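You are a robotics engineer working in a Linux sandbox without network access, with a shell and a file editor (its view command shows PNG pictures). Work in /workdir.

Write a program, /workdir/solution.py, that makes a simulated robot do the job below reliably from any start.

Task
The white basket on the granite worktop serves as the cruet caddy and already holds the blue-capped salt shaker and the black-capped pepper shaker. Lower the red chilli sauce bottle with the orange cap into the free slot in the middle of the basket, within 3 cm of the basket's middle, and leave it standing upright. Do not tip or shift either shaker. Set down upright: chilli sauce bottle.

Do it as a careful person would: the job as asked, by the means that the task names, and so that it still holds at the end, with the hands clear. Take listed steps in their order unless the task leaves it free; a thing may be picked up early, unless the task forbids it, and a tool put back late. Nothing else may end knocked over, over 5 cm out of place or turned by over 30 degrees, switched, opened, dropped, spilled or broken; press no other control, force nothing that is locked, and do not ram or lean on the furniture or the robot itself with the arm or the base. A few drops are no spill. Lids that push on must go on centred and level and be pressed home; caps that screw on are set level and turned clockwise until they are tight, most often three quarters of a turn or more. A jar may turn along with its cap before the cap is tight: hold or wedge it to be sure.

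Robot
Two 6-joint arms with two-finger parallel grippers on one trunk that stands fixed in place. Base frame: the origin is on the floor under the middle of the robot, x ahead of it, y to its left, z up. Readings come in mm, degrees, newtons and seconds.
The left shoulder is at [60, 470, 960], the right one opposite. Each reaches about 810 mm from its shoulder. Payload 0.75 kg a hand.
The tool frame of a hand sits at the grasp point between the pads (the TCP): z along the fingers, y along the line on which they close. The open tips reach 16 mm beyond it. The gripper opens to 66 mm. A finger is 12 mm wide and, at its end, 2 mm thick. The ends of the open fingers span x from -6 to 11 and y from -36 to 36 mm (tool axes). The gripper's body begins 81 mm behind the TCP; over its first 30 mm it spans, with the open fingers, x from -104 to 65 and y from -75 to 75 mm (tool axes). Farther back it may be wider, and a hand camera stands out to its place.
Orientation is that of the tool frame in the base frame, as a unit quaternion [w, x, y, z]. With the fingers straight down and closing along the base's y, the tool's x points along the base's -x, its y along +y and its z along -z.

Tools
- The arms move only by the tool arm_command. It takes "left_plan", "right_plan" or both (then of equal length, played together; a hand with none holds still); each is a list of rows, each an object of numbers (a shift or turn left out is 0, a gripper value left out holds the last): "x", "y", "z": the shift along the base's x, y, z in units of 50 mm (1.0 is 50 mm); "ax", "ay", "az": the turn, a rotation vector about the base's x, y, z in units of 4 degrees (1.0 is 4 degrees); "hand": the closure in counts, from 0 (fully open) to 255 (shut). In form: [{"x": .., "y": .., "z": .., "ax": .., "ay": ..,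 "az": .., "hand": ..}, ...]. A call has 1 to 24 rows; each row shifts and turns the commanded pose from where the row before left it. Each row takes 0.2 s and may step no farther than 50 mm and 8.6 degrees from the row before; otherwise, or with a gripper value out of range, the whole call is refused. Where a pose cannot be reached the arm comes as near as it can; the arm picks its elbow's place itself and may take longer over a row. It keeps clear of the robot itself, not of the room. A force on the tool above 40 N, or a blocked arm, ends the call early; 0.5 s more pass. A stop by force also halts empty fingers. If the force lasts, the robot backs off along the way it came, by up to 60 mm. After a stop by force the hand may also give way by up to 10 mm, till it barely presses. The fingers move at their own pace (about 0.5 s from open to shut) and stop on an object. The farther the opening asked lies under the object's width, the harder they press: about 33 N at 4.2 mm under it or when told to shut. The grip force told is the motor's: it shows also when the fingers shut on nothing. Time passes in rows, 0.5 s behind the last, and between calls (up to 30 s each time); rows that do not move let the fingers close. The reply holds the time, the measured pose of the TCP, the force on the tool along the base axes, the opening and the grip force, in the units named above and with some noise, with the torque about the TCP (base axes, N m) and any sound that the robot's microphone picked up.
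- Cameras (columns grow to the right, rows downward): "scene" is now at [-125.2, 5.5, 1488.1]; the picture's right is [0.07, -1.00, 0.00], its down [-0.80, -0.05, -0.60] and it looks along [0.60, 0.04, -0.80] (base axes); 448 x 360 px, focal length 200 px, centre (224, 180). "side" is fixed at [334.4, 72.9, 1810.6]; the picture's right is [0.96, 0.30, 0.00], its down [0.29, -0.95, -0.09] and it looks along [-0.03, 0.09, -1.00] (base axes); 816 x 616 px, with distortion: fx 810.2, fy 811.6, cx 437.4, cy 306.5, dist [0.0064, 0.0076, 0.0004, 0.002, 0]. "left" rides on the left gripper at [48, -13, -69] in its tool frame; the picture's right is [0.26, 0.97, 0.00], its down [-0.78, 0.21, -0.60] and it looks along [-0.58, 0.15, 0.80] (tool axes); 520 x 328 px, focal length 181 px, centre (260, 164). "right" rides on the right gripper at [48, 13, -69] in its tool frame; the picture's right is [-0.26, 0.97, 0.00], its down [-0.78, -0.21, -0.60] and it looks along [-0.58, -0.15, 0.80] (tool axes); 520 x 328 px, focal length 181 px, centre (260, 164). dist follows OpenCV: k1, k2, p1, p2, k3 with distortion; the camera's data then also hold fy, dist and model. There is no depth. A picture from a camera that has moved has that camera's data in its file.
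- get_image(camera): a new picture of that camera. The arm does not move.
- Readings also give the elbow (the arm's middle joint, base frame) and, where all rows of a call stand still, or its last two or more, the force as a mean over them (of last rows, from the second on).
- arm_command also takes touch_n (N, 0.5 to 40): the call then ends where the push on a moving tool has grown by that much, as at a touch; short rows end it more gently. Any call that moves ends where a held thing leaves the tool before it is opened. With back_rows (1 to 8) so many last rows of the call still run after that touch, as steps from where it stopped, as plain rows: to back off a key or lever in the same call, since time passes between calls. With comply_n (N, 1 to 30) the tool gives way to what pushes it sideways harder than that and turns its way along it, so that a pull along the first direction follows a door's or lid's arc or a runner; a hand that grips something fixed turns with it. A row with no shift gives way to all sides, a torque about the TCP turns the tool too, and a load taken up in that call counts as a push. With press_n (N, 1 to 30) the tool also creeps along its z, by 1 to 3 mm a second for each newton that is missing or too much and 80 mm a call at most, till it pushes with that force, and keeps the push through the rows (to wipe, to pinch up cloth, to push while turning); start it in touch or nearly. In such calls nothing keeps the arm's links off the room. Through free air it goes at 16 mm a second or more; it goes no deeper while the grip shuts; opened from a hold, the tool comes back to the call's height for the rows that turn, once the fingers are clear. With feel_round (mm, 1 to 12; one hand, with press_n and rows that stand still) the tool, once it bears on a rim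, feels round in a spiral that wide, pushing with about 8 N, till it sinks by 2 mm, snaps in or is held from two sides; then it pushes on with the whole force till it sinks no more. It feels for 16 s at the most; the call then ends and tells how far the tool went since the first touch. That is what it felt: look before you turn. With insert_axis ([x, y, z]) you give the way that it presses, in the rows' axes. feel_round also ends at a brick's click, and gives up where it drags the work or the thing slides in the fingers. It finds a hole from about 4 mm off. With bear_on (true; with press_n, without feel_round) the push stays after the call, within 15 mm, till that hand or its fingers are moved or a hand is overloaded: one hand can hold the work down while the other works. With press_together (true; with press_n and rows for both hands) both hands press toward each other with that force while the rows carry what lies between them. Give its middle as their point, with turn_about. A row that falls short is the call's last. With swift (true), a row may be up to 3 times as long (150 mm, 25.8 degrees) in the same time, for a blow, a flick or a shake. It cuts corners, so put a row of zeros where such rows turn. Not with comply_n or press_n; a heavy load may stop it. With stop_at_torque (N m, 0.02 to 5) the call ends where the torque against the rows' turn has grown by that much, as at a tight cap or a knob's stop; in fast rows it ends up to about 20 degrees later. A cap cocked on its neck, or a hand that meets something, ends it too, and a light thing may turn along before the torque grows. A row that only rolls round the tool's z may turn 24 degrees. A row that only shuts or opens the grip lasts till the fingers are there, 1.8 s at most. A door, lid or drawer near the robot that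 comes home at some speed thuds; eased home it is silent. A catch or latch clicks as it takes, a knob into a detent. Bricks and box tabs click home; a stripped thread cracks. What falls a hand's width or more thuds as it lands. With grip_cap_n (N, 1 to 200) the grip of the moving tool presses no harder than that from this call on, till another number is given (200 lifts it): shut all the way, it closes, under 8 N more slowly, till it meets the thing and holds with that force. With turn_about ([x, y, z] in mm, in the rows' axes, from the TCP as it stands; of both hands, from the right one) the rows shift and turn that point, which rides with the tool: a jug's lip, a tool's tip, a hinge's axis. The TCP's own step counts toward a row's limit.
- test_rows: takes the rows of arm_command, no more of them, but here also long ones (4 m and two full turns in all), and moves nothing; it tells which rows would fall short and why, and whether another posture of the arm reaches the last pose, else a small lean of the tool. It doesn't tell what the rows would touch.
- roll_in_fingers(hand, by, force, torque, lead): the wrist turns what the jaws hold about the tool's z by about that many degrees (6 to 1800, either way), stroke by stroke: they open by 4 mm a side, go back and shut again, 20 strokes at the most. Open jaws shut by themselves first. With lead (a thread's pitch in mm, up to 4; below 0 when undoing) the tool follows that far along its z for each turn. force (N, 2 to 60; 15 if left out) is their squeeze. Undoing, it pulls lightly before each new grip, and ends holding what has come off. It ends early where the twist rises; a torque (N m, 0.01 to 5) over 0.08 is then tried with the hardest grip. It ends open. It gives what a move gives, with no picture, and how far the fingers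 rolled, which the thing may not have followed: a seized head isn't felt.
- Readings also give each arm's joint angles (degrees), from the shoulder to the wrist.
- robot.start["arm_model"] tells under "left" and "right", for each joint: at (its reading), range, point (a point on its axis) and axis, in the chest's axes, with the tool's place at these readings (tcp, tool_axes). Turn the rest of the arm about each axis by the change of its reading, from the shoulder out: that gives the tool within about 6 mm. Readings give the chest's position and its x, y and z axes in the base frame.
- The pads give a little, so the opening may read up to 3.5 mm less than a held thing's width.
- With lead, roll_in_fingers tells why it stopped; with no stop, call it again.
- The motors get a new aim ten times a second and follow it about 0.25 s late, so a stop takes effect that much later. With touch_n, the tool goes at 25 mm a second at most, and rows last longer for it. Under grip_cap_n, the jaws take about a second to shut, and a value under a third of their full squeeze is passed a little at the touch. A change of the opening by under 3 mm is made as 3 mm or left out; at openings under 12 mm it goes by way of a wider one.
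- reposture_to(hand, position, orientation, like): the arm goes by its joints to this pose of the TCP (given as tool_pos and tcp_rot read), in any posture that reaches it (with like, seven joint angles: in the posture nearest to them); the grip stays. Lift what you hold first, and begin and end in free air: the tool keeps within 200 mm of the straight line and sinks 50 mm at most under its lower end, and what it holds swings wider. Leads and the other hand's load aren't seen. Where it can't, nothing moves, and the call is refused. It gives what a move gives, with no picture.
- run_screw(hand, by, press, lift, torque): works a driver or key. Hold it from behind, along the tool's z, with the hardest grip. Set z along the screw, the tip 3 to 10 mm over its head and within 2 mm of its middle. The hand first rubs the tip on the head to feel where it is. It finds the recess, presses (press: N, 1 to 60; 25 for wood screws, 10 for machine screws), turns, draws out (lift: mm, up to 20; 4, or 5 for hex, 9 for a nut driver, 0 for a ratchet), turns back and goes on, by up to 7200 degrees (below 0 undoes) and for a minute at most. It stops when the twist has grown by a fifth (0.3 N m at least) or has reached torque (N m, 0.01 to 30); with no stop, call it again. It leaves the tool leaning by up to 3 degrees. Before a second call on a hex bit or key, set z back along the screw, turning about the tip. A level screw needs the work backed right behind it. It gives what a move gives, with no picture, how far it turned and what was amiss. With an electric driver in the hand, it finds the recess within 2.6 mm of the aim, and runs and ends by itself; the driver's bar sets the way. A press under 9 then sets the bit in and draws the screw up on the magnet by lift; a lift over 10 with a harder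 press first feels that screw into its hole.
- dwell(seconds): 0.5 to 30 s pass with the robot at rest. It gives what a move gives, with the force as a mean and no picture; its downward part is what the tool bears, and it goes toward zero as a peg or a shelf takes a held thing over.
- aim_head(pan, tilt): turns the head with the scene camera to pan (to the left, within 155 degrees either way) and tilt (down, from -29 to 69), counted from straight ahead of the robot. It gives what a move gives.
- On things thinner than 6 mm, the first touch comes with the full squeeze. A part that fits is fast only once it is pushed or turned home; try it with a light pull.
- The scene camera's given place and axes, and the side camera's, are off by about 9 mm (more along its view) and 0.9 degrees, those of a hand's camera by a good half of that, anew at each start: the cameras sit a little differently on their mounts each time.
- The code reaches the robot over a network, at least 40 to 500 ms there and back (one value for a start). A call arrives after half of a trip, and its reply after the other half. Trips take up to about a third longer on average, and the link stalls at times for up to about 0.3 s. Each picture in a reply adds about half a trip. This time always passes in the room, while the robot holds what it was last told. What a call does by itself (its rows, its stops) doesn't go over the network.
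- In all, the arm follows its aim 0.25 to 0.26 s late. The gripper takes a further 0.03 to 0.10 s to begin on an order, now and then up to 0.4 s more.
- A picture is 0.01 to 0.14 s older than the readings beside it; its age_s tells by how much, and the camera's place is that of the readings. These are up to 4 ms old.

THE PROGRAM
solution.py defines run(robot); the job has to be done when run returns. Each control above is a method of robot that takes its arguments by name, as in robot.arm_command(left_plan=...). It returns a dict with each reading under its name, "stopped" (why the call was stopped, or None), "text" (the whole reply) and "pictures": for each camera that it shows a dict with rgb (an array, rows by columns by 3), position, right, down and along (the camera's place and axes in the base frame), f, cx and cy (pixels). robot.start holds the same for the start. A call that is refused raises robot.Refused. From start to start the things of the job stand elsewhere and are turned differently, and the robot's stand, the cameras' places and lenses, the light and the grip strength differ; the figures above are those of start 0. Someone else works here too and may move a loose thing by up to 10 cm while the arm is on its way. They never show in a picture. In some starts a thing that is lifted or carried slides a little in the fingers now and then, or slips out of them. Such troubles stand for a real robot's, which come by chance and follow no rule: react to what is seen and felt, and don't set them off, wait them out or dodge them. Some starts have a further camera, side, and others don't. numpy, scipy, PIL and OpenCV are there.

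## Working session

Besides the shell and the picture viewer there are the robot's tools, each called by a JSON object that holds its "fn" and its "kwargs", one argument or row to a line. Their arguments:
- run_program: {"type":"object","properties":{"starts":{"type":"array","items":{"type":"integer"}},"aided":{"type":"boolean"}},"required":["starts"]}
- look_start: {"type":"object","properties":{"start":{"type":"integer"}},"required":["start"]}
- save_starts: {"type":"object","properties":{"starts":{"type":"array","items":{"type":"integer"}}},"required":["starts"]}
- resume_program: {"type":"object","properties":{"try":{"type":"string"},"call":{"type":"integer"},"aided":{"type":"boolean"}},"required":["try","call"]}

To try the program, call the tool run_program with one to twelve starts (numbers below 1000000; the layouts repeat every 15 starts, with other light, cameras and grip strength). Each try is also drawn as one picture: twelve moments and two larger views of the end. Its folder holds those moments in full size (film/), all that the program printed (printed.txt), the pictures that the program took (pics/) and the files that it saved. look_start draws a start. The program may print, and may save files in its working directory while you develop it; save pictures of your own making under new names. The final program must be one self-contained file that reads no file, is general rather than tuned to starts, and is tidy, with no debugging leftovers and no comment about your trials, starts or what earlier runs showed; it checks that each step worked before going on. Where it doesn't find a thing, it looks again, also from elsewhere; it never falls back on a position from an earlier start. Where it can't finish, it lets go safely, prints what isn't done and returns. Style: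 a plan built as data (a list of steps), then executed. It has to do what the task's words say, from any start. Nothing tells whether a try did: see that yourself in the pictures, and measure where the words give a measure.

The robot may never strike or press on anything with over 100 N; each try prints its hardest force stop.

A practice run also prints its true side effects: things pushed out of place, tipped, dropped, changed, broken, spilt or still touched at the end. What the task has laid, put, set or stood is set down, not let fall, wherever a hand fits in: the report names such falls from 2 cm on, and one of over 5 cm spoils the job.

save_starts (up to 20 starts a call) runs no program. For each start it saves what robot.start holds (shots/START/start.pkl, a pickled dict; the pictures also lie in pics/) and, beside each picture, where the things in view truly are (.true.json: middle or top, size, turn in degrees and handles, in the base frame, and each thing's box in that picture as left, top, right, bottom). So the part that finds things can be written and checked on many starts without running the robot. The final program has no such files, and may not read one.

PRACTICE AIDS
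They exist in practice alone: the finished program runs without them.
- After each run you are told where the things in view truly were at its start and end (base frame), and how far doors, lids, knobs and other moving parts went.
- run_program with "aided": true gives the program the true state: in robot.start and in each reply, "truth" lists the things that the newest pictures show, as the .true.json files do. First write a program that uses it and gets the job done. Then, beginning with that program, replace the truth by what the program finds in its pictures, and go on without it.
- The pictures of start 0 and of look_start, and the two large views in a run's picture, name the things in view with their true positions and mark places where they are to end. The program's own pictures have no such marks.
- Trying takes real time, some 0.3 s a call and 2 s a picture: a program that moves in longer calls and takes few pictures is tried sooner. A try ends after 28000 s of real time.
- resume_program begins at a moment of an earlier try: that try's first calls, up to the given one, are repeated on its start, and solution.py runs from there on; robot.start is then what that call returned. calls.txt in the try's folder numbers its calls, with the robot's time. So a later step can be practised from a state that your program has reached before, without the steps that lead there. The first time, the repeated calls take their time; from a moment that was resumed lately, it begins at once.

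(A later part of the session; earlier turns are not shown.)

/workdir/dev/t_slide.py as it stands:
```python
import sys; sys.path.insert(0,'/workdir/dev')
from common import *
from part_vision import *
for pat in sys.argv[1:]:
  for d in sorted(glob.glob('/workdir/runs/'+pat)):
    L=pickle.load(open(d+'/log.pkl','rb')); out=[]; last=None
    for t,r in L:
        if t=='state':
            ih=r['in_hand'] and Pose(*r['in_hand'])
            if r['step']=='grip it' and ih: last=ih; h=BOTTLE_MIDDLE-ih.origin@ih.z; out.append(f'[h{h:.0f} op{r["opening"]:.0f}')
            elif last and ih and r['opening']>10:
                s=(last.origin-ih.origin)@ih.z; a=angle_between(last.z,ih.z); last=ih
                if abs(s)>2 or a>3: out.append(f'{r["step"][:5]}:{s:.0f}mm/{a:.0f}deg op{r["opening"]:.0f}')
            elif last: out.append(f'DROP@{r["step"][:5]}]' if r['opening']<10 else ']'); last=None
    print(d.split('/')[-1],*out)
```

{"fn": "run_program", "kwargs": {
  "starts": [150,151,152,153,154,155,156,157,158,159,160,161]
}}

```text
start 150: the program ran to its end; ended at 89 s after 55 calls; force stops 0; side effects: none; picture: runs/017_start150/film.png
truly, at the start (base frame, mm): chilli sauce bottle middle [303.0, 102.0, 964.0], turned 86.0 degrees; white basket top [546.0, 195.0, 884.0], turned -90.0 degrees; salt shaker middle [546.0, 270.0, 932.0], turned -90.0 degrees; pepper shaker middle [546.0, 120.0, 932.0], turned -90.0 degrees; lid middle [303.0, 102.0, 1043.0], turned 86.0 degrees; salt flip cap middle [544.0, 270.0, 982.0], turned to -0.0 degrees (shut 0.0, open 125.0); pepper flip cap middle [544.0, 120.0, 982.0], turned to -0.0 degrees (shut 0.0, open 125.0); white basket middle [546.0, 195.0, 925.0], turned -90.0 degrees;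 lid middle [745.0, 495.0, 1102.0], turned -95.0 degrees; tap spout middle [668.0, -239.0, 968.0], turned to 0.0 degrees (shut -25.0, open 20.0)
truly, at the end (base frame, mm): chilli sauce bottle middle [548.0, 198.0, 968.0], turned 113.0 degrees; white basket top [546.0, 195.0, 884.0], turned -90.0 degrees; salt shaker middle [546.0, 270.0, 932.0], turned -90.0 degrees; pepper shaker middle [546.0, 120.0, 932.0], turned -90.0 degrees; yellow plate middle [480.0, -420.0, 895.0], turned -90.0 degrees; lemon reamer middle [480.0, -615.0, 915.0], turned -90.0 degrees; salt flip cap middle [544.0, 270.0, 982.0], turned to -0.0 degrees (shut 0.0, open 125.0); lid middle [548.0, 198.0, 1047.0], turned 113.0 degrees; steel scourer middle [375.0, -685.0, 896.0], turned -90.0 degrees; tap spout middle [668.0, -239.0, 968.0], turned to 0.0 degrees (shut -25.0, open 20.0); white basket middle [546.0, 195.0, 925.0], turned -90.0 degrees; pepper flip cap middle [544.0, 120.0, 982.0], turned to -0.0 degrees (shut 0.0, open 125.0); tap lever middle [740.0, -330.0, 997.0], turned to -0.0 degrees (shut 0.0, open 28.0)
truly, parts that move: salt flip cap turns from 0 (shut) to 125 (open) degrees: -0 at the start, -0 to -0 on the way, -0 at the end; pepper flip cap turns from 0 (shut) to 125 (open) degrees: -0 at the start, -0 to -0 on the way, -0 at the end; tap spout turns from -25 (shut) to 20 (open) degrees: 0 at the start, 0 to 0 on the way, 0 at the end; tap lever turns from 0 (shut) to 28 (open) degrees: -0 at the start, -0 to -0 on the way, -0 at the end
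The bottle stands upright between the shakers, 3 mm from the basket's middle.

start 151: the program ran to its end; ended at 74 s after 45 calls; force stops 0; side effects: none; picture: runs/017_start151/film.png
truly, at the start (base frame, mm): chilli sauce bottle middle [392.0, 198.0, 964.0], turned 59.0 degrees; white basket top [563.0, 145.0, 884.0], turned -90.0 degrees; salt shaker middle [563.0, 220.0, 932.0], turned -90.0 degrees; pepper shaker middle [563.0, 70.0, 932.0], turned -90.0 degrees; lid middle [392.0, 198.0, 1043.0], turned 59.0 degrees; yellow plate middle [530.0, -470.0, 895.0], turned -90.0 degrees; lemon reamer middle [530.0, -665.0, 915.0], turned -90.0 degrees; steel scourer middle [425.0, -735.0, 896.0], turned -90.0 degrees; salt flip cap middle [561.0, 220.0, 982.0], turned to -0.0 degrees (shut 0.0, open 125.0); tap spout middle [718.0, -289.0, 968.0], turned to 0.0 degrees (shut -25.0, open 20.0); white basket middle [563.0, 145.0, 925.0], turned -90.0 degrees; pepper flip cap middle [561.0, 70.0, 982.0], turned to -0.0 degrees (shut 0.0, open 125.0); yellow cup middle [470.0, -845.0, 905.0], turned -90.0 degrees; tap lever middle [790.0, -380.0, 997.0], turned to -0.0 degrees (shut 0.0, open 28.0); plate stand middle [770.0, -570.0, 948.0], turned -90.0 degrees; patterned plate middle [804.0, -570.0, 1003.0], turned -90.0 degrees
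truly, at the end (base frame, mm): chilli sauce bottle middle [563.0, 148.0, 968.0], turned 66.0 degrees; white basket top [563.0, 145.0, 884.0], turned -90.0 degrees; salt shaker middle [563.0, 220.0, 932.0], turned -90.0 degrees; pepper shaker middle [563.0, 70.0, 932.0], turned -90.0 degrees; yellow plate middle [530.0, -470.0, 895.0], turned -90.0 degrees; lemon reamer middle [530.0, -665.0, 915.0], turned -90.0 degrees; steel scourer middle [425.0, -735.0, 896.0], turned -90.0 degrees; tap spout middle [718.0, -289.0, 968.0], turned to 0.0 degrees (shut -25.0, open 20.0); salt flip cap middle [561.0, 220.0, 982.0], turned to -0.0 degrees (shut 0.0, open 125.0); lid middle [563.0, 148.0, 1047.0], turned 66.0 degrees; yellow cup middle [470.0, -845.0, 905.0], turned -90.0 degrees; tap lever middle [790.0, -380.0, 997.0], turned to -0.0 degrees (shut 0.0, open 28.0); plate stand middle [770.0, -570.0, 948.0], turned -90.0 degrees; patterned plate middle [804.0, -570.0, 1003.0], turned -90.0 degrees
truly, parts that move: salt flip cap turns from 0 (shut) to 125 (open) degrees: -0 at the start, -0 to -0 on the way, -0 at the end; tap spout turns from -25 (shut) to 20 (open) degrees: 0 at the start, 0 to 0 on the way, 0 at the end; pepper flip cap turns from 0 (shut) to 125 (open) degrees: -0 at the start, -0 to -0 on the way, -0 at the end; tap lever turns from 0 (shut) to 28 (open) degrees: -0 at the start, -0 to -0 on the way, -0 at the end
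The bottle stands upright between the shakers, 2 mm from the basket's middle.

start 152: the program ran to its end; ended at 48 s after 44 calls; force stops 0; side effects: none; picture: runs/017_start152/film.png
truly, at the start (base frame, mm): chilli sauce bottle middle [292.0, 188.0, 964.0], turned -12.0 degrees; white basket top [462.0, 195.0, 884.0], turned -90.0 degrees; salt shaker middle [462.0, 270.0, 932.0], turned -90.0 degrees; pepper shaker middle [462.0, 120.0, 932.0], turned -90.0 degrees; yellow plate middle [480.0, -420.0, 895.0], turned -90.0 degrees; lemon reamer middle [480.0, -615.0, 915.0], turned -90.0 degrees; lid middle [292.0, 188.0, 1043.0], turned -12.0 degrees; steel scourer middle [375.0, -685.0, 896.0], turned -90.0 degrees; salt flip cap middle [460.0, 270.0, 982.0], turned to -0.0 degrees (shut 0.0, open 125.0); yellow cup middle [420.0, -795.0, 905.0], turned -90.0 degrees; pepper flip cap middle [460.0, 120.0, 982.0], turned to -0.0 degrees (shut 0.0, open 125.0); plate stand middle [720.0, -520.0, 948.0], turned -90.0 degrees; white basket middle [462.0, 195.0, 925.0], turned -90.0 degrees; patterned plate middle [754.0, -520.0, 1003.0], turned -90.0 degrees; tap spout middle [668.0, -239.0, 968.0], turned to 0.0 degrees (shut -25.0, open 20.0); tap lever middle [740.0, -330.0, 997.0], turned to -0.0 degrees (shut 0.0, open 28.0)
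truly, at the end (base frame, mm): chilli sauce bottle middle [464.0, 196.0, 968.0], turned 4.0 degrees; white basket top [462.0, 195.0, 884.0], turned -90.0 degrees; salt shaker middle [462.0, 270.0, 932.0], turned -90.0 degrees; pepper shaker middle [462.0, 120.0, 932.0], turned -90.0 degrees; yellow plate middle [480.0, -420.0, 895.0], turned -90.0 degrees; lemon reamer middle [480.0, -615.0, 915.0], turned -90.0 degrees; steel scourer middle [375.0, -685.0, 896.0], turned -90.0 degrees; salt flip cap middle [460.0, 270.0, 982.0], turned to -0.0 degrees (shut 0.0, open 125.0); lid middle [464.0, 196.0, 1047.0], turned 4.0 degrees; yellow cup middle [420.0, -795.0, 905.0], turned -90.0 degrees; plate stand middle [720.0, -520.0, 948.0], turned -90.0 degrees; patterned plate middle [754.0, -520.0, 1003.0], turned -90.0 degrees; tap spout middle [668.0, -239.0, 968.0], turned to 0.0 degrees (shut -25.0, open 20.0); tap lever middle [740.0, -330.0, 997.0], turned to -0.0 degrees (shut 0.0, open 28.0); white basket middle [462.0, 195.0, 925.0], turned -90.0 degrees; pepper flip cap middle [460.0, 120.0, 982.0], turned to -0.0 degrees (shut 0.0, open 125.0)
truly, parts that move: salt flip cap turns from 0 (shut) to 125 (open) degrees: -0 at the start, -0 to -0 on the way, -0 at the end; pepper flip cap turns from 0 (shut) to 125 (open) degrees: -0 at the start, -0 to -0 on the way, -0 at the end; tap spout turns from -25 (shut) to 20 (open) degrees: 0 at the start, 0 to 0 on the way, 0 at the end; tap lever turns from 0 (shut) to 28 (open) degrees: -0 at the start, -0 to -0 on the way, -0 at the end
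The bottle stands upright between the shakers, 1 mm from the basket's middle.

start 153: the program ran to its end; ended at 62 s after 46 calls; force stops 0; side effects: none; picture: runs/017_start153/film.png
truly, at the start (base frame, mm): chilli sauce bottle middle [324.0, 211.0, 964.0], turned 78.0 degrees; white basket top [526.0, 145.0, 884.0], turned -90.0 degrees; salt shaker middle [526.0, 220.0, 932.0], turned -90.0 degrees; pepper shaker middle [526.0, 70.0, 932.0], turned -90.0 degrees; lid middle [324.0, 211.0, 1043.0], turned 78.0 degrees; salt flip cap middle [524.0, 220.0, 982.0], turned to -0.0 degrees (shut 0.0, open 125.0); pepper flip cap middle [524.0, 70.0, 982.0], turned to -0.0 degrees (shut 0.0, open 125.0); white basket middle [526.0, 145.0, 925.0], turned -90.0 degrees; lid middle [745.0, 445.0, 1102.0], turned -95.0 degrees; oats jar middle [745.0, 445.0, 996.0], turned -95.0 degrees
truly, at the end (base frame, mm): chilli sauce bottle middle [531.0, 148.0, 968.0], turned 87.0 degrees; white basket top [526.0, 145.0, 884.0], turned -90.0 degrees; salt shaker middle [526.0, 220.0, 932.0], turned -90.0 degrees; pepper shaker middle [526.0, 70.0, 932.0], turned -90.0 degrees; yellow plate middle [480.0, -470.0, 895.0], turned -90.0 degrees; salt flip cap middle [524.0, 220.0, 982.0], turned to -0.0 degrees (shut 0.0, open 125.0); lemon reamer middle [480.0, -665.0, 915.0], turned -90.0 degrees; lid middle [531.0, 148.0, 1047.0], turned 87.0 degrees; tap spout middle [668.0, -289.0, 968.0], turned to 0.0 degrees (shut -25.0, open 20.0); steel scourer middle [375.0, -735.0, 896.0], turned -90.0 degrees; tap lever middle [740.0, -380.0, 997.0], turned to -0.0 degrees (shut 0.0, open 28.0); white basket middle [526.0, 145.0, 925.0],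 turned -90.0 degrees; pepper flip cap middle [524.0, 70.0, 982.0], turned to -0.0 degrees (shut 0.0, open 125.0)
truly, parts that move: salt flip cap turns from 0 (shut) to 125 (open) degrees: -0 at the start, -0 to -0 on the way, -0 at the end; pepper flip cap turns from 0 (shut) to 125 (open) degrees: -0 at the start, -0 to -0 on the way, -0 at the end; tap spout turns from -25 (shut) to 20 (open) degrees: 0 at the start, 0 to 0 on the way, 0 at the end; tap lever turns from 0 (shut) to 28 (open) degrees: -0 at the start, -0 to -0 on the way, -0 at the end
The bottle stands upright between the shakers, 5 mm from the basket's middle.

start 154: the program ran to its end; ended at 58 s after 54 calls; force stops 0; side effects: none; picture: runs/017_start154/film.png
truly, at the start (base frame, mm): chilli sauce bottle middle [393.0, 163.0, 964.0], turned -71.0 degrees; white basket top [541.0, 195.0, 884.0], turned -90.0 degrees; salt shaker middle [541.0, 270.0, 932.0], turned -90.0 degrees; pepper shaker middle [541.0, 120.0, 932.0], turned -90.0 degrees; yellow plate middle [480.0, -420.0, 895.0], turned -90.0 degrees; lid middle [393.0, 163.0, 1043.0], turned -71.0 degrees; lemon reamer middle [480.0, -615.0, 915.0], turned -90.0 degrees; salt flip cap middle [539.0, 270.0, 982.0], turned to -0.0 degrees (shut 0.0, open 125.0); steel scourer middle [375.0, -685.0, 896.0], turned -90.0 degrees; white basket middle [541.0, 195.0, 925.0], turned -90.0 degrees; pepper flip cap middle [539.0, 120.0, 982.0], turned to -0.0 degrees (shut 0.0, open 125.0); yellow cup middle [420.0, -795.0, 905.0], turned -90.0 degrees; plate stand middle [720.0, -520.0, 948.0], turned -90.0 degrees; patterned plate middle [754.0, -520.0, 1003.0], turned -90.0 degrees; tap spout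 middle [668.0, -239.0, 968.0], turned to 0.0 degrees (shut -25.0, open 20.0); tap lever middle [740.0, -330.0, 997.0], turned to -0.0 degrees (shut 0.0, open 28.0)
truly, at the end (base frame, mm): chilli sauce bottle middle [541.0, 195.0, 968.0], turned -58.0 degrees; white basket top [541.0, 195.0, 884.0], turned -90.0 degrees; salt shaker middle [541.0, 270.0, 932.0], turned -90.0 degrees; pepper shaker middle [541.0, 120.0, 932.0], turned -90.0 degrees; yellow plate middle [480.0, -420.0, 895.0], turned -90.0 degrees; lemon reamer middle [480.0, -615.0, 915.0], turned -90.0 degrees; steel scourer middle [375.0, -685.0, 896.0], turned -90.0 degrees; salt flip cap middle [539.0, 270.0, 982.0], turned to -0.0 degrees (shut 0.0, open 125.0); lid middle [541.0, 195.0, 1047.0], turned -58.0 degrees; yellow cup middle [420.0, -795.0, 905.0], turned -90.0 degrees; plate stand middle [720.0, -520.0, 948.0], turned -90.0 degrees; patterned plate middle [754.0, -520.0, 1003.0], turned -90.0 degrees; tap spout middle [668.0, -239.0, 968.0], turned to 0.0 degrees (shut -25.0, open 20.0); tap lever middle [740.0, -330.0, 997.0], turned to -0.0 degrees (shut 0.0, open 28.0); white basket middle [541.0, 195.0, 925.0], turned -90.0 degrees; pepper flip cap middle [539.0, 120.0, 982.0], turned to -0.0 degrees (shut 0.0, open 125.0)
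truly, parts that move: salt flip cap turns from 0 (shut) to 125 (open) degrees: -0 at the start, -0 to -0 on the way, -0 at the end; pepper flip cap turns from 0 (shut) to 125 (open) degrees: -0 at the start, -0 to -0 on the way, -0 at the end; tap spout turns from -25 (shut) to 20 (open) degrees: 0 at the start, 0 to 0 on the way, 0 at the end; tap lever turns from 0 (shut) to 28 (open) degrees: -0 at the start, -0 to -0 on the way, -0 at the end
The bottle stands upright between the shakers, 1 mm from the basket's middle.

start 155: the program ran to its end; ended at 65 s after 51 calls; force stops 0; side effects: none; picture: runs/017_start155/film.png
truly, at the start (base frame, mm): chilli sauce bottle middle [333.0, 118.0, 964.0], turned 83.0 degrees; white basket top [478.0, 195.0, 884.0], turned -90.0 degrees; salt shaker middle [478.0, 270.0, 932.0], turned -90.0 degrees; pepper shaker middle [478.0, 120.0, 932.0], turned -90.0 degrees; lid middle [333.0, 118.0, 1043.0], turned 83.0 degrees; pepper flip cap middle [476.0, 120.0, 982.0], turned to -0.0 degrees (shut 0.0, open 125.0); salt flip cap middle [476.0, 270.0, 982.0], turned to -0.0 degrees (shut 0.0, open 125.0); white basket middle [478.0, 195.0, 925.0], turned -90.0 degrees; tap spout middle [668.0, -239.0, 968.0], turned to 0.0 degrees (shut -25.0, open 20.0)
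truly, at the end (base frame, mm): chilli sauce bottle middle [478.0, 193.0, 968.0], turned 100.0 degrees; white basket top [478.0, 195.0, 884.0], turned -90.0 degrees; salt shaker middle [478.0, 270.0, 932.0], turned -90.0 degrees; pepper shaker middle [478.0, 120.0, 932.0], turned -90.0 degrees; yellow plate middle [480.0, -420.0, 895.0], turned -90.0 degrees; salt flip cap middle [476.0, 270.0, 982.0], turned to -0.0 degrees (shut 0.0, open 125.0); lid middle [478.0, 193.0, 1047.0], turned 100.0 degrees; lemon reamer middle [480.0, -615.0, 915.0], turned -90.0 degrees; steel scourer middle [375.0, -685.0, 896.0], turned -90.0 degrees; white basket middle [478.0, 195.0, 925.0], turned -90.0 degrees; pepper flip cap middle [476.0, 120.0, 982.0], turned to -0.0 degrees (shut 0.0, open 125.0); tap spout middle [668.0, -239.0, 968.0], turned to 0.0 degrees (shut -25.0, open 20.0); tap lever middle [740.0, -330.0, 997.0], turned to -0.0 degrees (shut 0.0, open 28.0); patterned plate middle [754.0, -520.0, 1003.0], turned -90.0 degrees
truly, parts that move: pepper flip cap turns from 0 (shut) to 125 (open) degrees: -0 at the start, -0 to -0 on the way, -0 at the end; salt flip cap turns from 0 (shut) to 125 (open) degrees: -0 at the start, -0 to -0 on the way, -0 at the end; tap spout turns from -25 (shut) to 20 (open) degrees: 0 at the start, 0 to 0 on the way, 0 at the end; tap lever turns from 0 (shut) to 28 (open) degrees: -0 at the start, -0 to -0 on the way, -0 at the end
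The bottle stands upright between the shakers, 1 mm from the basket's middle.

start 156: the program ran to its end; ended at 69 s after 55 calls; force stops 0; side effects: none; picture: runs/017_start156/film.png
truly, at the start (base frame, mm): chilli sauce bottle middle [387.0, 119.0, 964.0], turned -141.0 degrees; white basket top [552.0, 195.0, 884.0], turned -90.0 degrees; salt shaker middle [552.0, 270.0, 932.0], turned -90.0 degrees; pepper shaker middle [552.0, 120.0, 932.0], turned -90.0 degrees; lid middle [387.0, 119.0, 1043.0], turned -141.0 degrees; pepper flip cap middle [550.0, 120.0, 982.0], turned to -0.0 degrees (shut 0.0, open 125.0); salt flip cap middle [550.0, 270.0, 982.0], turned to -0.0 degrees (shut 0.0, open 125.0); white basket middle [552.0, 195.0, 925.0], turned -90.0 degrees
truly, at the end (base frame, mm): chilli sauce bottle middle [558.0, 196.0, 968.0], turned -124.0 degrees; white basket top [552.0, 195.0, 884.0], turned -90.0 degrees; salt shaker middle [552.0, 270.0, 932.0], turned -90.0 degrees; pepper shaker middle [552.0, 120.0, 932.0], turned -90.0 degrees; yellow plate middle [480.0, -420.0, 895.0], turned -90.0 degrees; lemon reamer middle [480.0, -615.0, 915.0], turned -90.0 degrees; steel scourer middle [375.0, -685.0, 896.0], turned -90.0 degrees; salt flip cap middle [550.0, 270.0, 982.0], turned to -0.0 degrees (shut 0.0, open 125.0); lid middle [558.0, 196.0, 1047.0], turned -124.0 degrees; tap spout middle [668.0, -239.0, 968.0], turned to 0.0 degrees (shut -25.0, open 20.0); tap lever middle [740.0, -330.0, 997.0], turned to -0.0 degrees (shut 0.0, open 28.0); white basket middle [552.0, 195.0, 925.0], turned -90.0 degrees; pepper flip cap middle [550.0, 120.0, 982.0], turned to -0.0 degrees (shut 0.0, open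 125.0); yellow cup middle [420.0, -795.0, 905.0], turned -90.0 degrees; patterned plate middle [754.0, -520.0, 1003.0], turned -90.0 degrees; plate stand middle [720.0, -520.0, 948.0], turned -90.0 degrees
truly, parts that move: pepper flip cap turns from 0 (shut) to 125 (open) degrees: -0 at the start, -0 to -0 on the way, -0 at the end; salt flip cap turns from 0 (shut) to 125 (open) degrees: -0 at the start, -0 to -0 on the way, -0 at the end; tap spout turns from -25 (shut) to 20 (open) degrees: 0 at the start, 0 to 0 on the way, 0 at the end; tap lever turns from 0 (shut) to 28 (open) degrees: -0 at the start, -0 to -0 on the way, -0 at the end
The bottle stands upright between the shakers, 3 mm from the basket's middle.

start 157: the program ran to its end; ended at 61 s after 47 calls; force stops 0; side effects: none; picture: runs/017_start157/film.png
truly, at the start (base frame, mm): chilli sauce bottle middle [346.0, 204.0, 964.0], turned 168.0 degrees; white basket top [505.0, 145.0, 884.0], turned -90.0 degrees; salt shaker middle [505.0, 220.0, 932.0], turned -90.0 degrees; pepper shaker middle [505.0, 70.0, 932.0], turned -90.0 degrees; lid middle [346.0, 204.0, 1043.0], turned 168.0 degrees; yellow plate middle [480.0, -470.0, 895.0], turned -90.0 degrees; salt flip cap middle [503.0, 220.0, 982.0], turned to -0.0 degrees (shut 0.0, open 125.0); lemon reamer middle [480.0, -665.0, 915.0], turned -90.0 degrees; steel scourer middle [375.0, -735.0, 896.0], turned -90.0 degrees; pepper flip cap middle [503.0, 70.0, 982.0], turned to -0.0 degrees (shut 0.0, open 125.0); white basket middle [505.0, 145.0, 925.0], turned -90.0 degrees; tap spout middle [668.0, -289.0, 968.0], turned to 0.0 degrees (shut -25.0, open 20.0); tap lever middle [740.0, -380.0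, 997.0], turned to -0.0 degrees (shut 0.0, open 28.0); plate stand middle [720.0, -570.0, 948.0], turned -90.0 degrees; patterned plate middle [754.0, -570.0, 1003.0], turned -90.0 degrees; yellow cup middle [420.0, -845.0, 905.0], turned -90.0 degrees
truly, at the end (base frame, mm): chilli sauce bottle middle [506.0, 147.0, 968.0], turned 175.0 degrees; white basket top [505.0, 145.0, 884.0], turned -90.0 degrees; salt shaker middle [505.0, 220.0, 932.0], turned -90.0 degrees; pepper shaker middle [505.0, 70.0, 932.0], turned -90.0 degrees; yellow plate middle [480.0, -470.0, 895.0], turned -90.0 degrees; lemon reamer middle [480.0, -665.0, 915.0], turned -90.0 degrees; steel scourer middle [375.0, -735.0, 896.0], turned -90.0 degrees; tap spout middle [668.0, -289.0, 968.0], turned to 0.0 degrees (shut -25.0, open 20.0); salt flip cap middle [503.0, 220.0, 982.0], turned to -0.0 degrees (shut 0.0, open 125.0); lid middle [506.0, 147.0, 1047.0], turned 175.0 degrees; tap lever middle [740.0, -380.0, 997.0], turned to -0.0 degrees (shut 0.0, open 28.0); plate stand middle [720.0, -570.0, 948.0], turned -90.0 degrees; patterned plate middle [754.0, -570.0, 1003.0], turned -90.0 degrees; yellow cup middle [420.0, -845.0, 905.0], turned -90.0 degrees; white basket middle [505.0, 145.0, 925.0], turned -90.0 degrees; pepper flip cap middle [503.0, 70.0, 982.0], turned to -0.0 degrees (shut 0.0, open 125.0)
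truly, parts that move: salt flip cap turns from 0 (shut) to 125 (open) degrees: -0 at the start, -0 to -0 on the way, -0 at the end; pepper flip cap turns from 0 (shut) to 125 (open) degrees: -0 at the start, -0 to -0 on the way, -0 at the end; tap spout turns from -25 (shut) to 20 (open) degrees: 0 at the start, 0 to 0 on the way, 0 at the end; tap lever turns from 0 (shut) to 28 (open) degrees: -0 at the start, -0 to -0 on the way, -0 at the end
The bottle stands upright between the shakers, 2 mm from the basket's middle.

start 158: the program ran to its end; ended at 70 s after 57 calls; force stops 0; side effects: none; picture: runs/017_start158/film.png
truly, at the start (base frame, mm): chilli sauce bottle middle [408.0, 134.0, 964.0], turned -165.0 degrees; white basket top [542.0, 195.0, 884.0], turned -90.0 degrees; salt shaker middle [542.0, 270.0, 932.0], turned -90.0 degrees; pepper shaker middle [542.0, 120.0, 932.0], turned -90.0 degrees; yellow plate middle [480.0, -420.0, 895.0], turned -90.0 degrees; lid middle [408.0, 134.0, 1043.0], turned -165.0 degrees; lemon reamer middle [480.0, -615.0, 915.0], turned -90.0 degrees; steel scourer middle [375.0, -685.0, 896.0], turned -90.0 degrees; salt flip cap middle [540.0, 270.0, 982.0], turned to -0.0 degrees (shut 0.0, open 125.0); pepper flip cap middle [540.0, 120.0, 982.0], turned to -0.0 degrees (shut 0.0, open 125.0); white basket middle [542.0, 195.0, 925.0], turned -90.0 degrees; yellow cup middle [420.0, -795.0, 905.0], turned -90.0 degrees; plate stand middle [720.0, -520.0, 948.0], turned -90.0 degrees; patterned plate middle [754.0, -520.0, 1003.0], turned -90.0 degrees; tap spout middle [668.0, -239.0, 968.0], turned to 0.0 degrees (shut -25.0, open 20.0); tap lever middle [740.0, -330.0,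 997.0], turned to -0.0 degrees (shut 0.0, open 28.0)
truly, at the end (base frame, mm): chilli sauce bottle middle [537.0, 195.0, 968.0], turned -151.0 degrees; white basket top [542.0, 195.0, 884.0], turned -90.0 degrees; salt shaker middle [542.0, 270.0, 932.0], turned -90.0 degrees; pepper shaker middle [542.0, 120.0, 932.0], turned -90.0 degrees; yellow plate middle [480.0, -420.0, 895.0], turned -90.0 degrees; lemon reamer middle [480.0, -615.0, 915.0], turned -90.0 degrees; steel scourer middle [375.0, -685.0, 896.0], turned -90.0 degrees; salt flip cap middle [540.0, 270.0, 982.0], turned to -0.0 degrees (shut 0.0, open 125.0); lid middle [537.0, 195.0, 1047.0], turned -151.0 degrees; yellow cup middle [420.0, -795.0, 905.0], turned -90.0 degrees; plate stand middle [720.0, -520.0, 948.0], turned -90.0 degrees; patterned plate middle [754.0, -520.0, 1003.0], turned -90.0 degrees; tap spout middle [668.0, -239.0, 968.0], turned to 0.0 degrees (shut -25.0, open 20.0); tap lever middle [740.0, -330.0, 997.0], turned to -0.0 degrees (shut 0.0, open 28.0); white basket middle [542.0, 195.0, 925.0], turned -90.0 degrees; pepper flip cap middle [540.0, 120.0, 982.0], turned to -0.0 degrees (shut 0.0, open 125.0)
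truly, parts that move: salt flip cap turns from 0 (shut) to 125 (open) degrees: -0 at the start, -0 to -0 on the way, -0 at the end; pepper flip cap turns from 0 (shut) to 125 (open) degrees: -0 at the start, -0 to -0 on the way, -0 at the end; tap spout turns from -25 (shut) to 20 (open) degrees: 0 at the start, 0 to 0 on the way, 0 at the end; tap lever turns from 0 (shut) to 28 (open) degrees: -0 at the start, -0 to -0 on the way, -0 at the end
The bottle stands upright between the shakers, 3 mm from the basket's middle.

start 159: the program ran to its end; ended at 96 s after 90 calls; force stops 0; side effects: none; picture: runs/017_start159/film.png
truly, at the start (base frame, mm): chilli sauce bottle middle [416.0, 157.0, 964.0], turned 54.0 degrees; white basket top [548.0, 195.0, 884.0], turned -90.0 degrees; salt shaker middle [548.0, 270.0, 932.0], turned -90.0 degrees; pepper shaker middle [548.0, 120.0, 932.0], turned -90.0 degrees; yellow plate middle [480.0, -420.0, 895.0], turned -90.0 degrees; salt flip cap middle [546.0, 270.0, 982.0], turned to -0.0 degrees (shut 0.0, open 125.0); lemon reamer middle [480.0, -615.0, 915.0], turned -90.0 degrees; lid middle [416.0, 157.0, 1043.0], turned 54.0 degrees; steel scourer middle [375.0, -685.0, 896.0], turned -90.0 degrees; white basket middle [548.0, 195.0, 925.0], turned -90.0 degrees; pepper flip cap middle [546.0, 120.0, 982.0], turned to -0.0 degrees (shut 0.0, open 125.0); lid middle [745.0, 495.0, 1102.0], turned -95.0 degrees; yellow cup middle [420.0, -795.0, 905.0], turned -90.0 degrees; plate stand middle [720.0, -520.0, 948.0], turned -90.0 degrees; patterned plate middle [754.0, -520.0, 1003.0], turned -90.0 degrees; oats jar middle [745.0, 495.0, 996.0], turned -95.0 degrees
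truly, at the end (base frame, mm): chilli sauce bottle middle [548.0, 200.0, 968.0], turned 75.0 degrees; white basket top [548.0, 195.0, 884.0], turned -90.0 degrees; salt shaker middle [548.0, 270.0, 932.0], turned -90.0 degrees; pepper shaker middle [548.0, 120.0, 932.0], turned -90.0 degrees; yellow plate middle [480.0, -420.0, 895.0], turned -90.0 degrees; lemon reamer middle [480.0, -615.0, 915.0], turned -90.0 degrees; steel scourer middle [375.0, -685.0, 896.0], turned -90.0 degrees; salt flip cap middle [546.0, 270.0, 982.0], turned to -0.0 degrees (shut 0.0, open 125.0); lid middle [548.0, 200.0, 1047.0], turned 75.0 degrees; yellow cup middle [420.0, -795.0, 905.0], turned -90.0 degrees; plate stand middle [720.0, -520.0, 948.0], turned -90.0 degrees; patterned plate middle [754.0, -520.0, 1003.0], turned -90.0 degrees; tap spout middle [668.0, -239.0, 968.0], turned to 0.0 degrees (shut -25.0, open 20.0); tap lever middle [740.0, -330.0, 997.0], turned to -0.0 degrees (shut 0.0, open 28.0); white basket middle [548.0, 195.0, 925.0], turned -90.0 degrees; pepper flip cap middle [546.0, 120.0, 982.0], turned to -0.0 degrees (shut 0.0, open 125.0)
truly, parts that move: salt flip cap turns from 0 (shut) to 125 (open) degrees: -0 at the start, -0 to -0 on the way, -0 at the end; pepper flip cap turns from 0 (shut) to 125 (open) degrees: -0 at the start, -0 to -0 on the way, -0 at the end; tap spout turns from -25 (shut) to 20 (open) degrees: 0 at the start, 0 to 0 on the way, 0 at the end; tap lever turns from 0 (shut) to 28 (open) degrees: -0 at the start, -0 to -0 on the way, -0 at the end
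Couldn't lift it over the rim: stopped in row 6 (left hand): the held thing left the tool; the commanded pose is now the measured one.
The bottle stands upright between the shakers, 1 mm from the basket's middle.

start 160: the program ran to its end; ended at 69 s after 51 calls; force stops 0; side effects: none; picture: runs/017_start160/film.png
truly, at the start (base frame, mm): chilli sauce bottle middle [357.0, 185.0, 964.0], turned -58.0 degrees; white basket top [501.0, 145.0, 884.0], turned -90.0 degrees; salt shaker middle [501.0, 220.0, 932.0], turned -90.0 degrees; pepper shaker middle [501.0, 70.0, 932.0], turned -90.0 degrees; lid middle [357.0, 185.0, 1043.0], turned -58.0 degrees; pepper flip cap middle [499.0, 70.0, 982.0], turned to -0.0 degrees (shut 0.0, open 125.0); salt flip cap middle [499.0, 220.0, 982.0], turned to -0.0 degrees (shut 0.0, open 125.0); white basket middle [501.0, 145.0, 925.0], turned -90.0 degrees
truly, at the end (base frame, mm): chilli sauce bottle middle [505.0, 144.0, 968.0], turned -50.0 degrees; white basket top [501.0, 145.0, 884.0], turned -90.0 degrees; salt shaker middle [501.0, 220.0, 932.0], turned -90.0 degrees; pepper shaker middle [501.0, 70.0, 932.0], turned -90.0 degrees; yellow plate middle [480.0, -470.0, 895.0], turned -90.0 degrees; salt flip cap middle [499.0, 220.0, 982.0], turned to -0.0 degrees (shut 0.0, open 125.0); lid middle [505.0, 144.0, 1047.0], turned -50.0 degrees; lemon reamer middle [480.0, -665.0, 915.0], turned -90.0 degrees; tap spout middle [668.0, -289.0, 968.0], turned to 0.0 degrees (shut -25.0, open 20.0); steel scourer middle [375.0, -735.0, 896.0], turned -90.0 degrees; tap lever middle [740.0, -380.0, 997.0], turned to -0.0 degrees (shut 0.0, open 28.0); white basket middle [501.0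, 145.0, 925.0], turned -90.0 degrees; pepper flip cap middle [499.0, 70.0, 982.0], turned to -0.0 degrees (shut 0.0, open 125.0)
truly, parts that move: pepper flip cap turns from 0 (shut) to 125 (open) degrees: -0 at the start, -0 to -0 on the way, -0 at the end; salt flip cap turns from 0 (shut) to 125 (open) degrees: -0 at the start, -0 to -0 on the way, -0 at the end; tap spout turns from -25 (shut) to 20 (open) degrees: 0 at the start, 0 to 0 on the way, 0 at the end; tap lever turns from 0 (shut) to 28 (open) degrees: -0 at the start, -0 to -0 on the way, -0 at the end
The bottle stands upright between the shakers, 6 mm from the basket's middle.

start 161: the program ran to its end; ended at 70 s after 54 calls; force stops 0; side effects: none; picture: runs/017_start161/film.png
truly, at the start (base frame, mm): chilli sauce bottle middle [495.0, 64.0, 964.0], turned 66.0 degrees; white basket top [639.0, 221.0, 884.0], turned -90.0 degrees; salt shaker middle [639.0, 296.0, 932.0], turned -90.0 degrees; pepper shaker middle [639.0, 146.0, 932.0], turned -90.0 degrees; lid middle [495.0, 64.0, 1043.0], turned 66.0 degrees; salt flip cap middle [637.0, 296.0, 982.0], turned to -0.0 degrees (shut 0.0, open 125.0); pepper flip cap middle [637.0, 146.0, 982.0], turned to -0.0 degrees (shut 0.0, open 125.0); white basket middle [639.0, 221.0, 925.0], turned -90.0 degrees
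truly, at the end (base frame, mm): chilli sauce bottle middle [650.0, 222.0, 968.0], turned 86.0 degrees; white basket top [639.0, 221.0, 884.0], turned -90.0 degrees; salt shaker middle [639.0, 296.0, 932.0], turned -90.0 degrees; pepper shaker middle [639.0, 146.0, 932.0], turned -90.0 degrees; yellow plate middle [480.0, -470.0, 895.0], turned -90.0 degrees; lemon reamer middle [480.0, -665.0, 915.0], turned -90.0 degrees; tap spout middle [668.0, -289.0, 968.0], turned to 0.0 degrees (shut -25.0, open 20.0); steel scourer middle [375.0, -735.0, 896.0], turned -90.0 degrees; salt flip cap middle [637.0, 296.0, 982.0], turned to -0.0 degrees (shut 0.0, open 125.0); lid middle [650.0, 222.0, 1047.0], turned 86.0 degrees; tap lever middle [740.0, -380.0, 997.0], turned to -0.0 degrees (shut 0.0, open 28.0)
truly, parts that move: salt flip cap turns from 0 (shut) to 125 (open) degrees: -0 at the start, -0 to -0 on the way, -0 at the end; pepper flip cap turns from 0 (shut) to 125 (open) degrees: -0 at the start, -0 to -0 on the way, -0 at the end; tap spout turns from -25 (shut) to 20 (open) degrees: 0 at the start, 0 to 0 on the way, 0 at the end; tap lever turns from 0 (shut) to 28 (open) degrees: -0 at the start, -0 to -0 on the way, -0 at the end; left window catch slides from 0 (shut) to 12 (open) mm: -0 at the start, -0 to -0 on the way, -0 at the end; left sliding window slides from 0 (shut) to 380 (open) mm: 0 at the start, 0 to 0 on the way, 0 at the end; washer water tap turns from 0 (shut) to 90 (open) degrees: 0 at the start, 0 to 0 on the way, 0 at the end
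The bottle stands upright between the shakers, 9 mm from the basket's middle.
```

```bash
cd /workdir/dev; python show2.py 017_start159 017_start161; python t_slide.py '017*'
```

```text
===== 017_start159
clear the view ok  t   4 op 66 foot None lean None q567 [0, 65, 0]
find the bottl ok  t   5 op 66 foot [428, 160, 880] lean 0 q567 [0, 65, 0] r1.75 r1.73 r1.50 r1.26
   grip 161.0 pitch [0.59, -0.49, -0.64] roll 0 basket [572, 206]
look at the bo ok  t   9 op 66 foot [420, 154, 880] lean 0 q567 [0, 52, 0] c1.81
come close to  ok  t  11 op 66 foot [419, 155, 880] lean 0 q567 [0, 33, -2] c1.67
put the finger ok  t  17 op 66 foot [417, 157, 880] lean 0 q567 [1, 26, -2] c1.67 c1.70
grip it        ok  t  19 op 28 foot [416, 158, 880] lean 1 q567 [1, 26, -3] inh [-2, 0, -2] c1.63
lift it off    ok  t  22 op 29 foot [424, 153, 895] lean 5 q567 [-1, 31, 0] inh [14, 0, 6] c1.65
carry it up to ok  t  28 op 29 foot [425, 153, 898] lean 5 q567 [-1, 31, 0] inh [14, 0, 6] l1.46 l1.43 l1.55 l1.37 l1.44
      rows 11 [ 13.  -8. 114.] -> [421, 153, 1148] F [5, -4, 7] stopped in row 6 (left hand): the held thing left the tool; 
lift it over t BAD t  31 op  0 foot [428, 148, 975] lean 5 q567 [0, 46, -1] inh [14, 0, 6]
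let go         ok  t  33 op 66 foot [417, 157, 880] lean 0 q567 [0, 46, -1]
clear the view ok  t  37 op 66 foot [417, 157, 880] lean 0 q567 [-2, 66, 1]
find the bottl ok  t  38 op 66 foot [434, 151, 880] lean 0 q567 [-2, 66, 1] r1.80 r1.79 r1.63 r1.23
   grip 161.0 pitch [0.58, -0.5, -0.64] roll 0 basket [572, 206]
look at the bo ok  t  42 op 66 foot [428, 146, 880] lean 0 q567 [-2, 55, 0] c1.70
come close to  ok  t  44 op 66 foot [426, 147, 880] lean 0 q567 [0, 33, -2] c1.71
put the finger ok  t  49 op 66 foot [425, 148, 880] lean 0 q567 [0, 25, -2] c1.65 c1.71
grip it        ok  t  51 op 28 foot [425, 147, 880] lean 1 q567 [0, 25, -2] inh [-1, 0, -2] c1.62
lift it off    ok  t  52 op 28 foot [422, 148, 905] lean 1 q567 [0, 33, -2] inh [-1, 0, -1] c1.58
carry it up to ok  t  58 op 28 foot [423, 147, 909] lean 1 q567 [0, 33, -2] inh [-1, 0, -1] l1.41 l1.37 l1.52 l1.41 l1.27
lift it over t ok  t  62 op 28 foot [428, 146, 1012] lean 0 q567 [0, 51, -2] inh [-1, 0, -1] c1.69
carry it over  ok  t  66 op 28 foot [561, 201, 1022] lean 1 q567 [0, 56, 0] inh [-1, 0, -2] c1.71
line it up wit ok  t  72 op 28 foot [548, 197, 1013] lean 0 q567 [0, 56, -2] inh [-1, 0, -1] l1.44 c1.72 l1.48
lower it betwe ok  t  76 op 28 foot [543, 200, 936] lean 0 q567 [-1, 41, -1] inh [-1, 0, -1] c1.61 l1.36
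set it down    ok  t  85 op 28 foot [550, 198, 885] lean 0 q567 [0, 29, -2] inh [-1, 0, -2] c1.71 c1.72 c1.63 c1.63
let go         ok  t  87 op 66 foot [550, 198, 885] lean 0 q567 [0, 29, -2]
withdraw the h ok  t  91 op 66 foot [550, 198, 885] lean 0 q567 [-1, 37, -1]
check that it  ok  t  91 op 66 foot [550, 198, 885] lean 0 q567 [-1, 37, -1] c1.72
take the hand  ok  t  95 op 66 foot [550, 198, 885] lean 0 q567 [-1, 68, -1]
check that it  ok  t  96 op 66 foot [550, 198, 885] lean 0 q567 [-1, 68, -1] r1.49 r1.49
===== 017_start161
clear the view ok  t   8 op 66 foot None lean None q567 [2, 65, -2]
find the bottl ok  t   9 op 66 foot [500, 61, 880] lean 0 q567 [2, 65, -2] r1.70 r1.77 r1.47 r1.19
   grip 161.0 pitch [0.66, -0.62, -0.42] roll 0 basket [643, 216]
look at the bo ok  t  14 op 66 foot [492, 51, 880] lean 0 q567 [0, 55, 0] c1.70
come close to  ok  t  20 op 66 foot [485, 51, 880] lean 0 q567 [10, 8, -17] c1.69 c1.74
put the finger ok  t  23 op 66 foot [484, 52, 880] lean 0 q567 [0, 6, -7] c1.73
grip it        ok  t  25 op 29 foot [482, 55, 880] lean 2 q567 [3, 6, -11] inh [3, 1, 1] c1.55
lift it off    ok  t  29 op 29 foot [484, 54, 917] lean 0 q567 [-5, 9, -2] inh [3, 1, 1] c1.60
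carry it up to ok  t  36 op 29 foot [485, 54, 921] lean 1 q567 [-5, 9, -2] inh [3, 1, 1] l1.37 l1.19 l1.29 l1.25 l1.28
lift it over t ok  t  40 op 29 foot [488, 47, 1017] lean 2 q567 [1, 28, -8] inh [4, 0, 0] c1.51
carry it over  ok  t  46 op 29 foot [629, 210, 1013] lean 1 q567 [1, 32, -8] inh [4, 0, 0] c1.66
line it up wit ok  t  47 op 29 foot [630, 210, 1013] lean 1 q567 [1, 32, -8] inh [4, 0, 0] l1.45
lower it betwe ok  t  52 op 29 foot [634, 209, 939] lean 1 q567 [-1, 18, -6] inh [3, 0, 0] c1.63 l1.35
set it down    ok  t  59 op 29 foot [637, 211, 886] lean 1 q567 [0, 4, -7] inh [2, 0, 2] c1.65 c1.60 c1.60
let go         ok  t  61 op 66 foot [637, 211, 886] lean 1 q567 [0, 4, -7]
withdraw the h ok  t  63 op 66 foot [637, 211, 886] lean 1 q567 [7, 5, -14]
check that it  ok  t  63 op 66 foot [637, 211, 886] lean 1 q567 [7, 5, -14] c1.75
take the hand  ok  t  69 op 66 foot [637, 211, 886] lean 1 q567 [-6, 66, 0]
check that it  ok  t  70 op 66 foot [637, 211, 886] lean 1 q567 [-6, 66, 0] r1.51 r1.50
017_start150 [h163 op28 ]
017_start151 [h160 op28 ]
017_start152 [h160 op28 ]
017_start153 [h164 op30 ]
017_start154 [h158 op28 ]
017_start155 [h160 op28 ]
017_start156 [h160 op28 set i:0mm/3deg op28 ]
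017_start157 [h160 op28 ]
017_start158 [h158 op28 ]
017_start159 [h158 op28 lift :18mm/5deg op29 DROP@lift ] [h159 op28 ]
017_start160 [h161 op28 ]
017_start161 [h164 op29 ]
```

View /workdir/runs/017_start159/film.png

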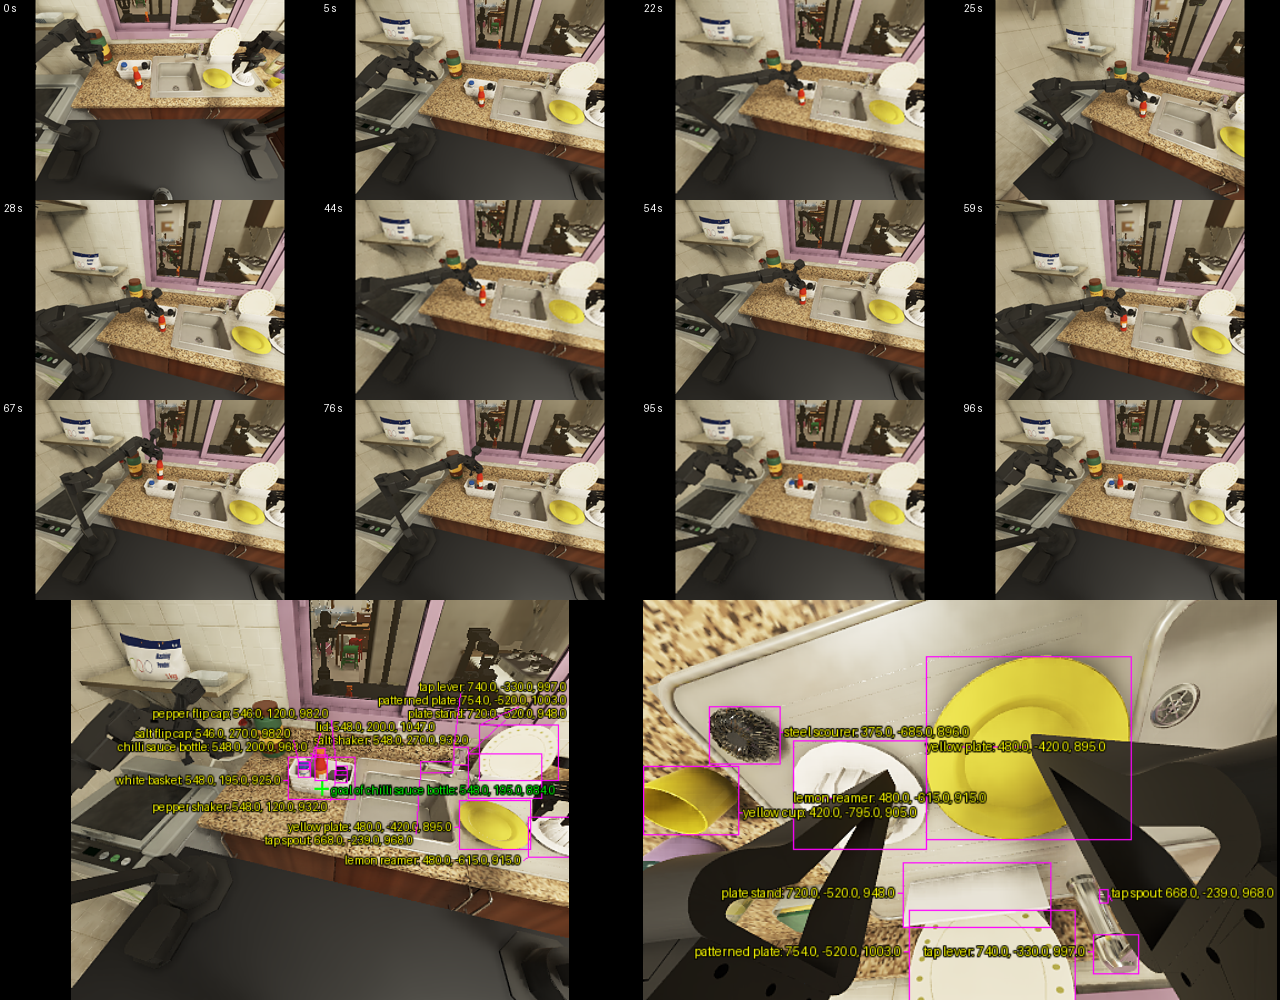

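```bash
cd /workdir/dev; cat t_slide.py; python t_slide.py '0*' 2>/dev/null | grep -E "DROP|:-?[0-9]{2}mm|:-?[5-9]mm" | cut -c1-260
```

```text
import sys; sys.path.insert(0,'/workdir/dev')
from common import *
from part_vision import *
for pat in sys.argv[1:]:
  for d in sorted(glob.glob('/workdir/runs/'+pat)):
    L=pickle.load(open(d+'/log.pkl','rb')); out=[]; last=None
    for t,r in L:
        if t=='state':
            ih=r['in_hand'] and Pose(*r['in_hand'])
            if r['step']=='grip it' and ih: last=ih; h=BOTTLE_MIDDLE-ih.origin@ih.z; out.append(f'[h{h:.0f} op{r["opening"]:.0f}')
            elif last and ih and r['opening']>10:
                s=(last.origin-ih.origin)@ih.z; a=angle_between(last.z,ih.z); last=ih
                if abs(s)>2 or a>3: out.append(f'{r["step"][:5]}:{s:.0f}mm/{a:.0f}deg op{r["opening"]:.0f}')
            elif last: out.append(f'DROP@{r["step"][:5]}]' if r['opening']<10 else ']'); last=None
    print(d.split('/')[-1],*out)
005_start102 [h155 op28 lift :-1mm/4deg op28 ] [h154 op28 ] [h154 op28 ] [h153 op29 ] [h151 op30 lift :3mm/1deg op27 ] [h154 op29 put t:0mm/3deg op29 ] [h150 op31 lift :3mm/1deg op27 ] [h149 op32 lift :6mm/2deg op26 ]
006_start104 [h153 op27 DROP@lift ] [h153 op29 DROP@lift ] [h153 op29 ]
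006_start105 [h147 op32 DROP@lift ] [h151 op27 DROP@lift ]
006_start107 [h150 op32 DROP@lift ] [h150 op29 carry:3mm/4deg op25 ]
```

```bash
cd /workdir/dev; for p in 007 008 009 010 011 012 013 014 015 016 017; do python t_slide.py "$p*" 2>/dev/null; done | grep -E "DROP|:-?[0-9]{2}mm|:-?[5-9]mm" | cut -c1-260
```

```text
008_start0 [h156 op26 ] [h156 op26 DROP@lift ] [h156 op26 DROP@lift ] [h155 op26 ]
009_start2 [h154 op28 ] [h94 op47 DROP@lift ] [h92 op47 lift :2mm/2deg op46 ] [h153 op26 ]
009_start4 [h153 op27 ] [h154 op27 lift :23mm/1deg op27 set i:0mm/4deg op27 ]
009_start7 [h153 op27 ] [h96 op46 DROP@lift ] [h98 op46 ] [h152 op29 set i:-0mm/3deg op27 ]
010_start0 [h122 op43 DROP@lift ]
010_start104 [h118 op46 stand:43mm/12deg op24 ] [h121 op44 stand:29mm/10deg op23 ] [h123 op41 lift :18mm/10deg op22 ]
010_start105 [h121 op45 stand:61mm/10deg op27 ] [h119 op46 ]
010_start107 [h119 op46 stand:55mm/3deg op27 ] [h119 op45 set i:-0mm/6deg op45 ]
010_start4 [h124 op41 DROP@lift ] [h122 op41 lift :17mm/10deg op22 ]
011_start119 [h153 op26 DROP@lift ] [h153 op26 DROP@lift ] [h154 op28 carry:2mm/2deg op26 set i:-0mm/3deg op26 ]
012_start123 [h154 op26 DROP@lift ] [h153 op26 ]
012_start133 [h157 op26 DROP@lift ] [h150 op27 DROP@lift ] [h157 op27 ]
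013_start116 [h155 op26 lift :21mm/4deg op27 lower:0mm/4deg op27 ]
013_start121 [h154 op27 DROP@lift ] [h95 op46 DROP@lift ]
015_start147 [h154 op27 DROP@lift ] [h154 op27 DROP@lift ]
016_start123 [h160 op28 DROP@carry] [h163 op28 carry:-1mm/3deg op28 set i:0mm/4deg op28 ]
017_start159 [h158 op28 lift :18mm/5deg op29 DROP@lift ] [h159 op28 ]
```

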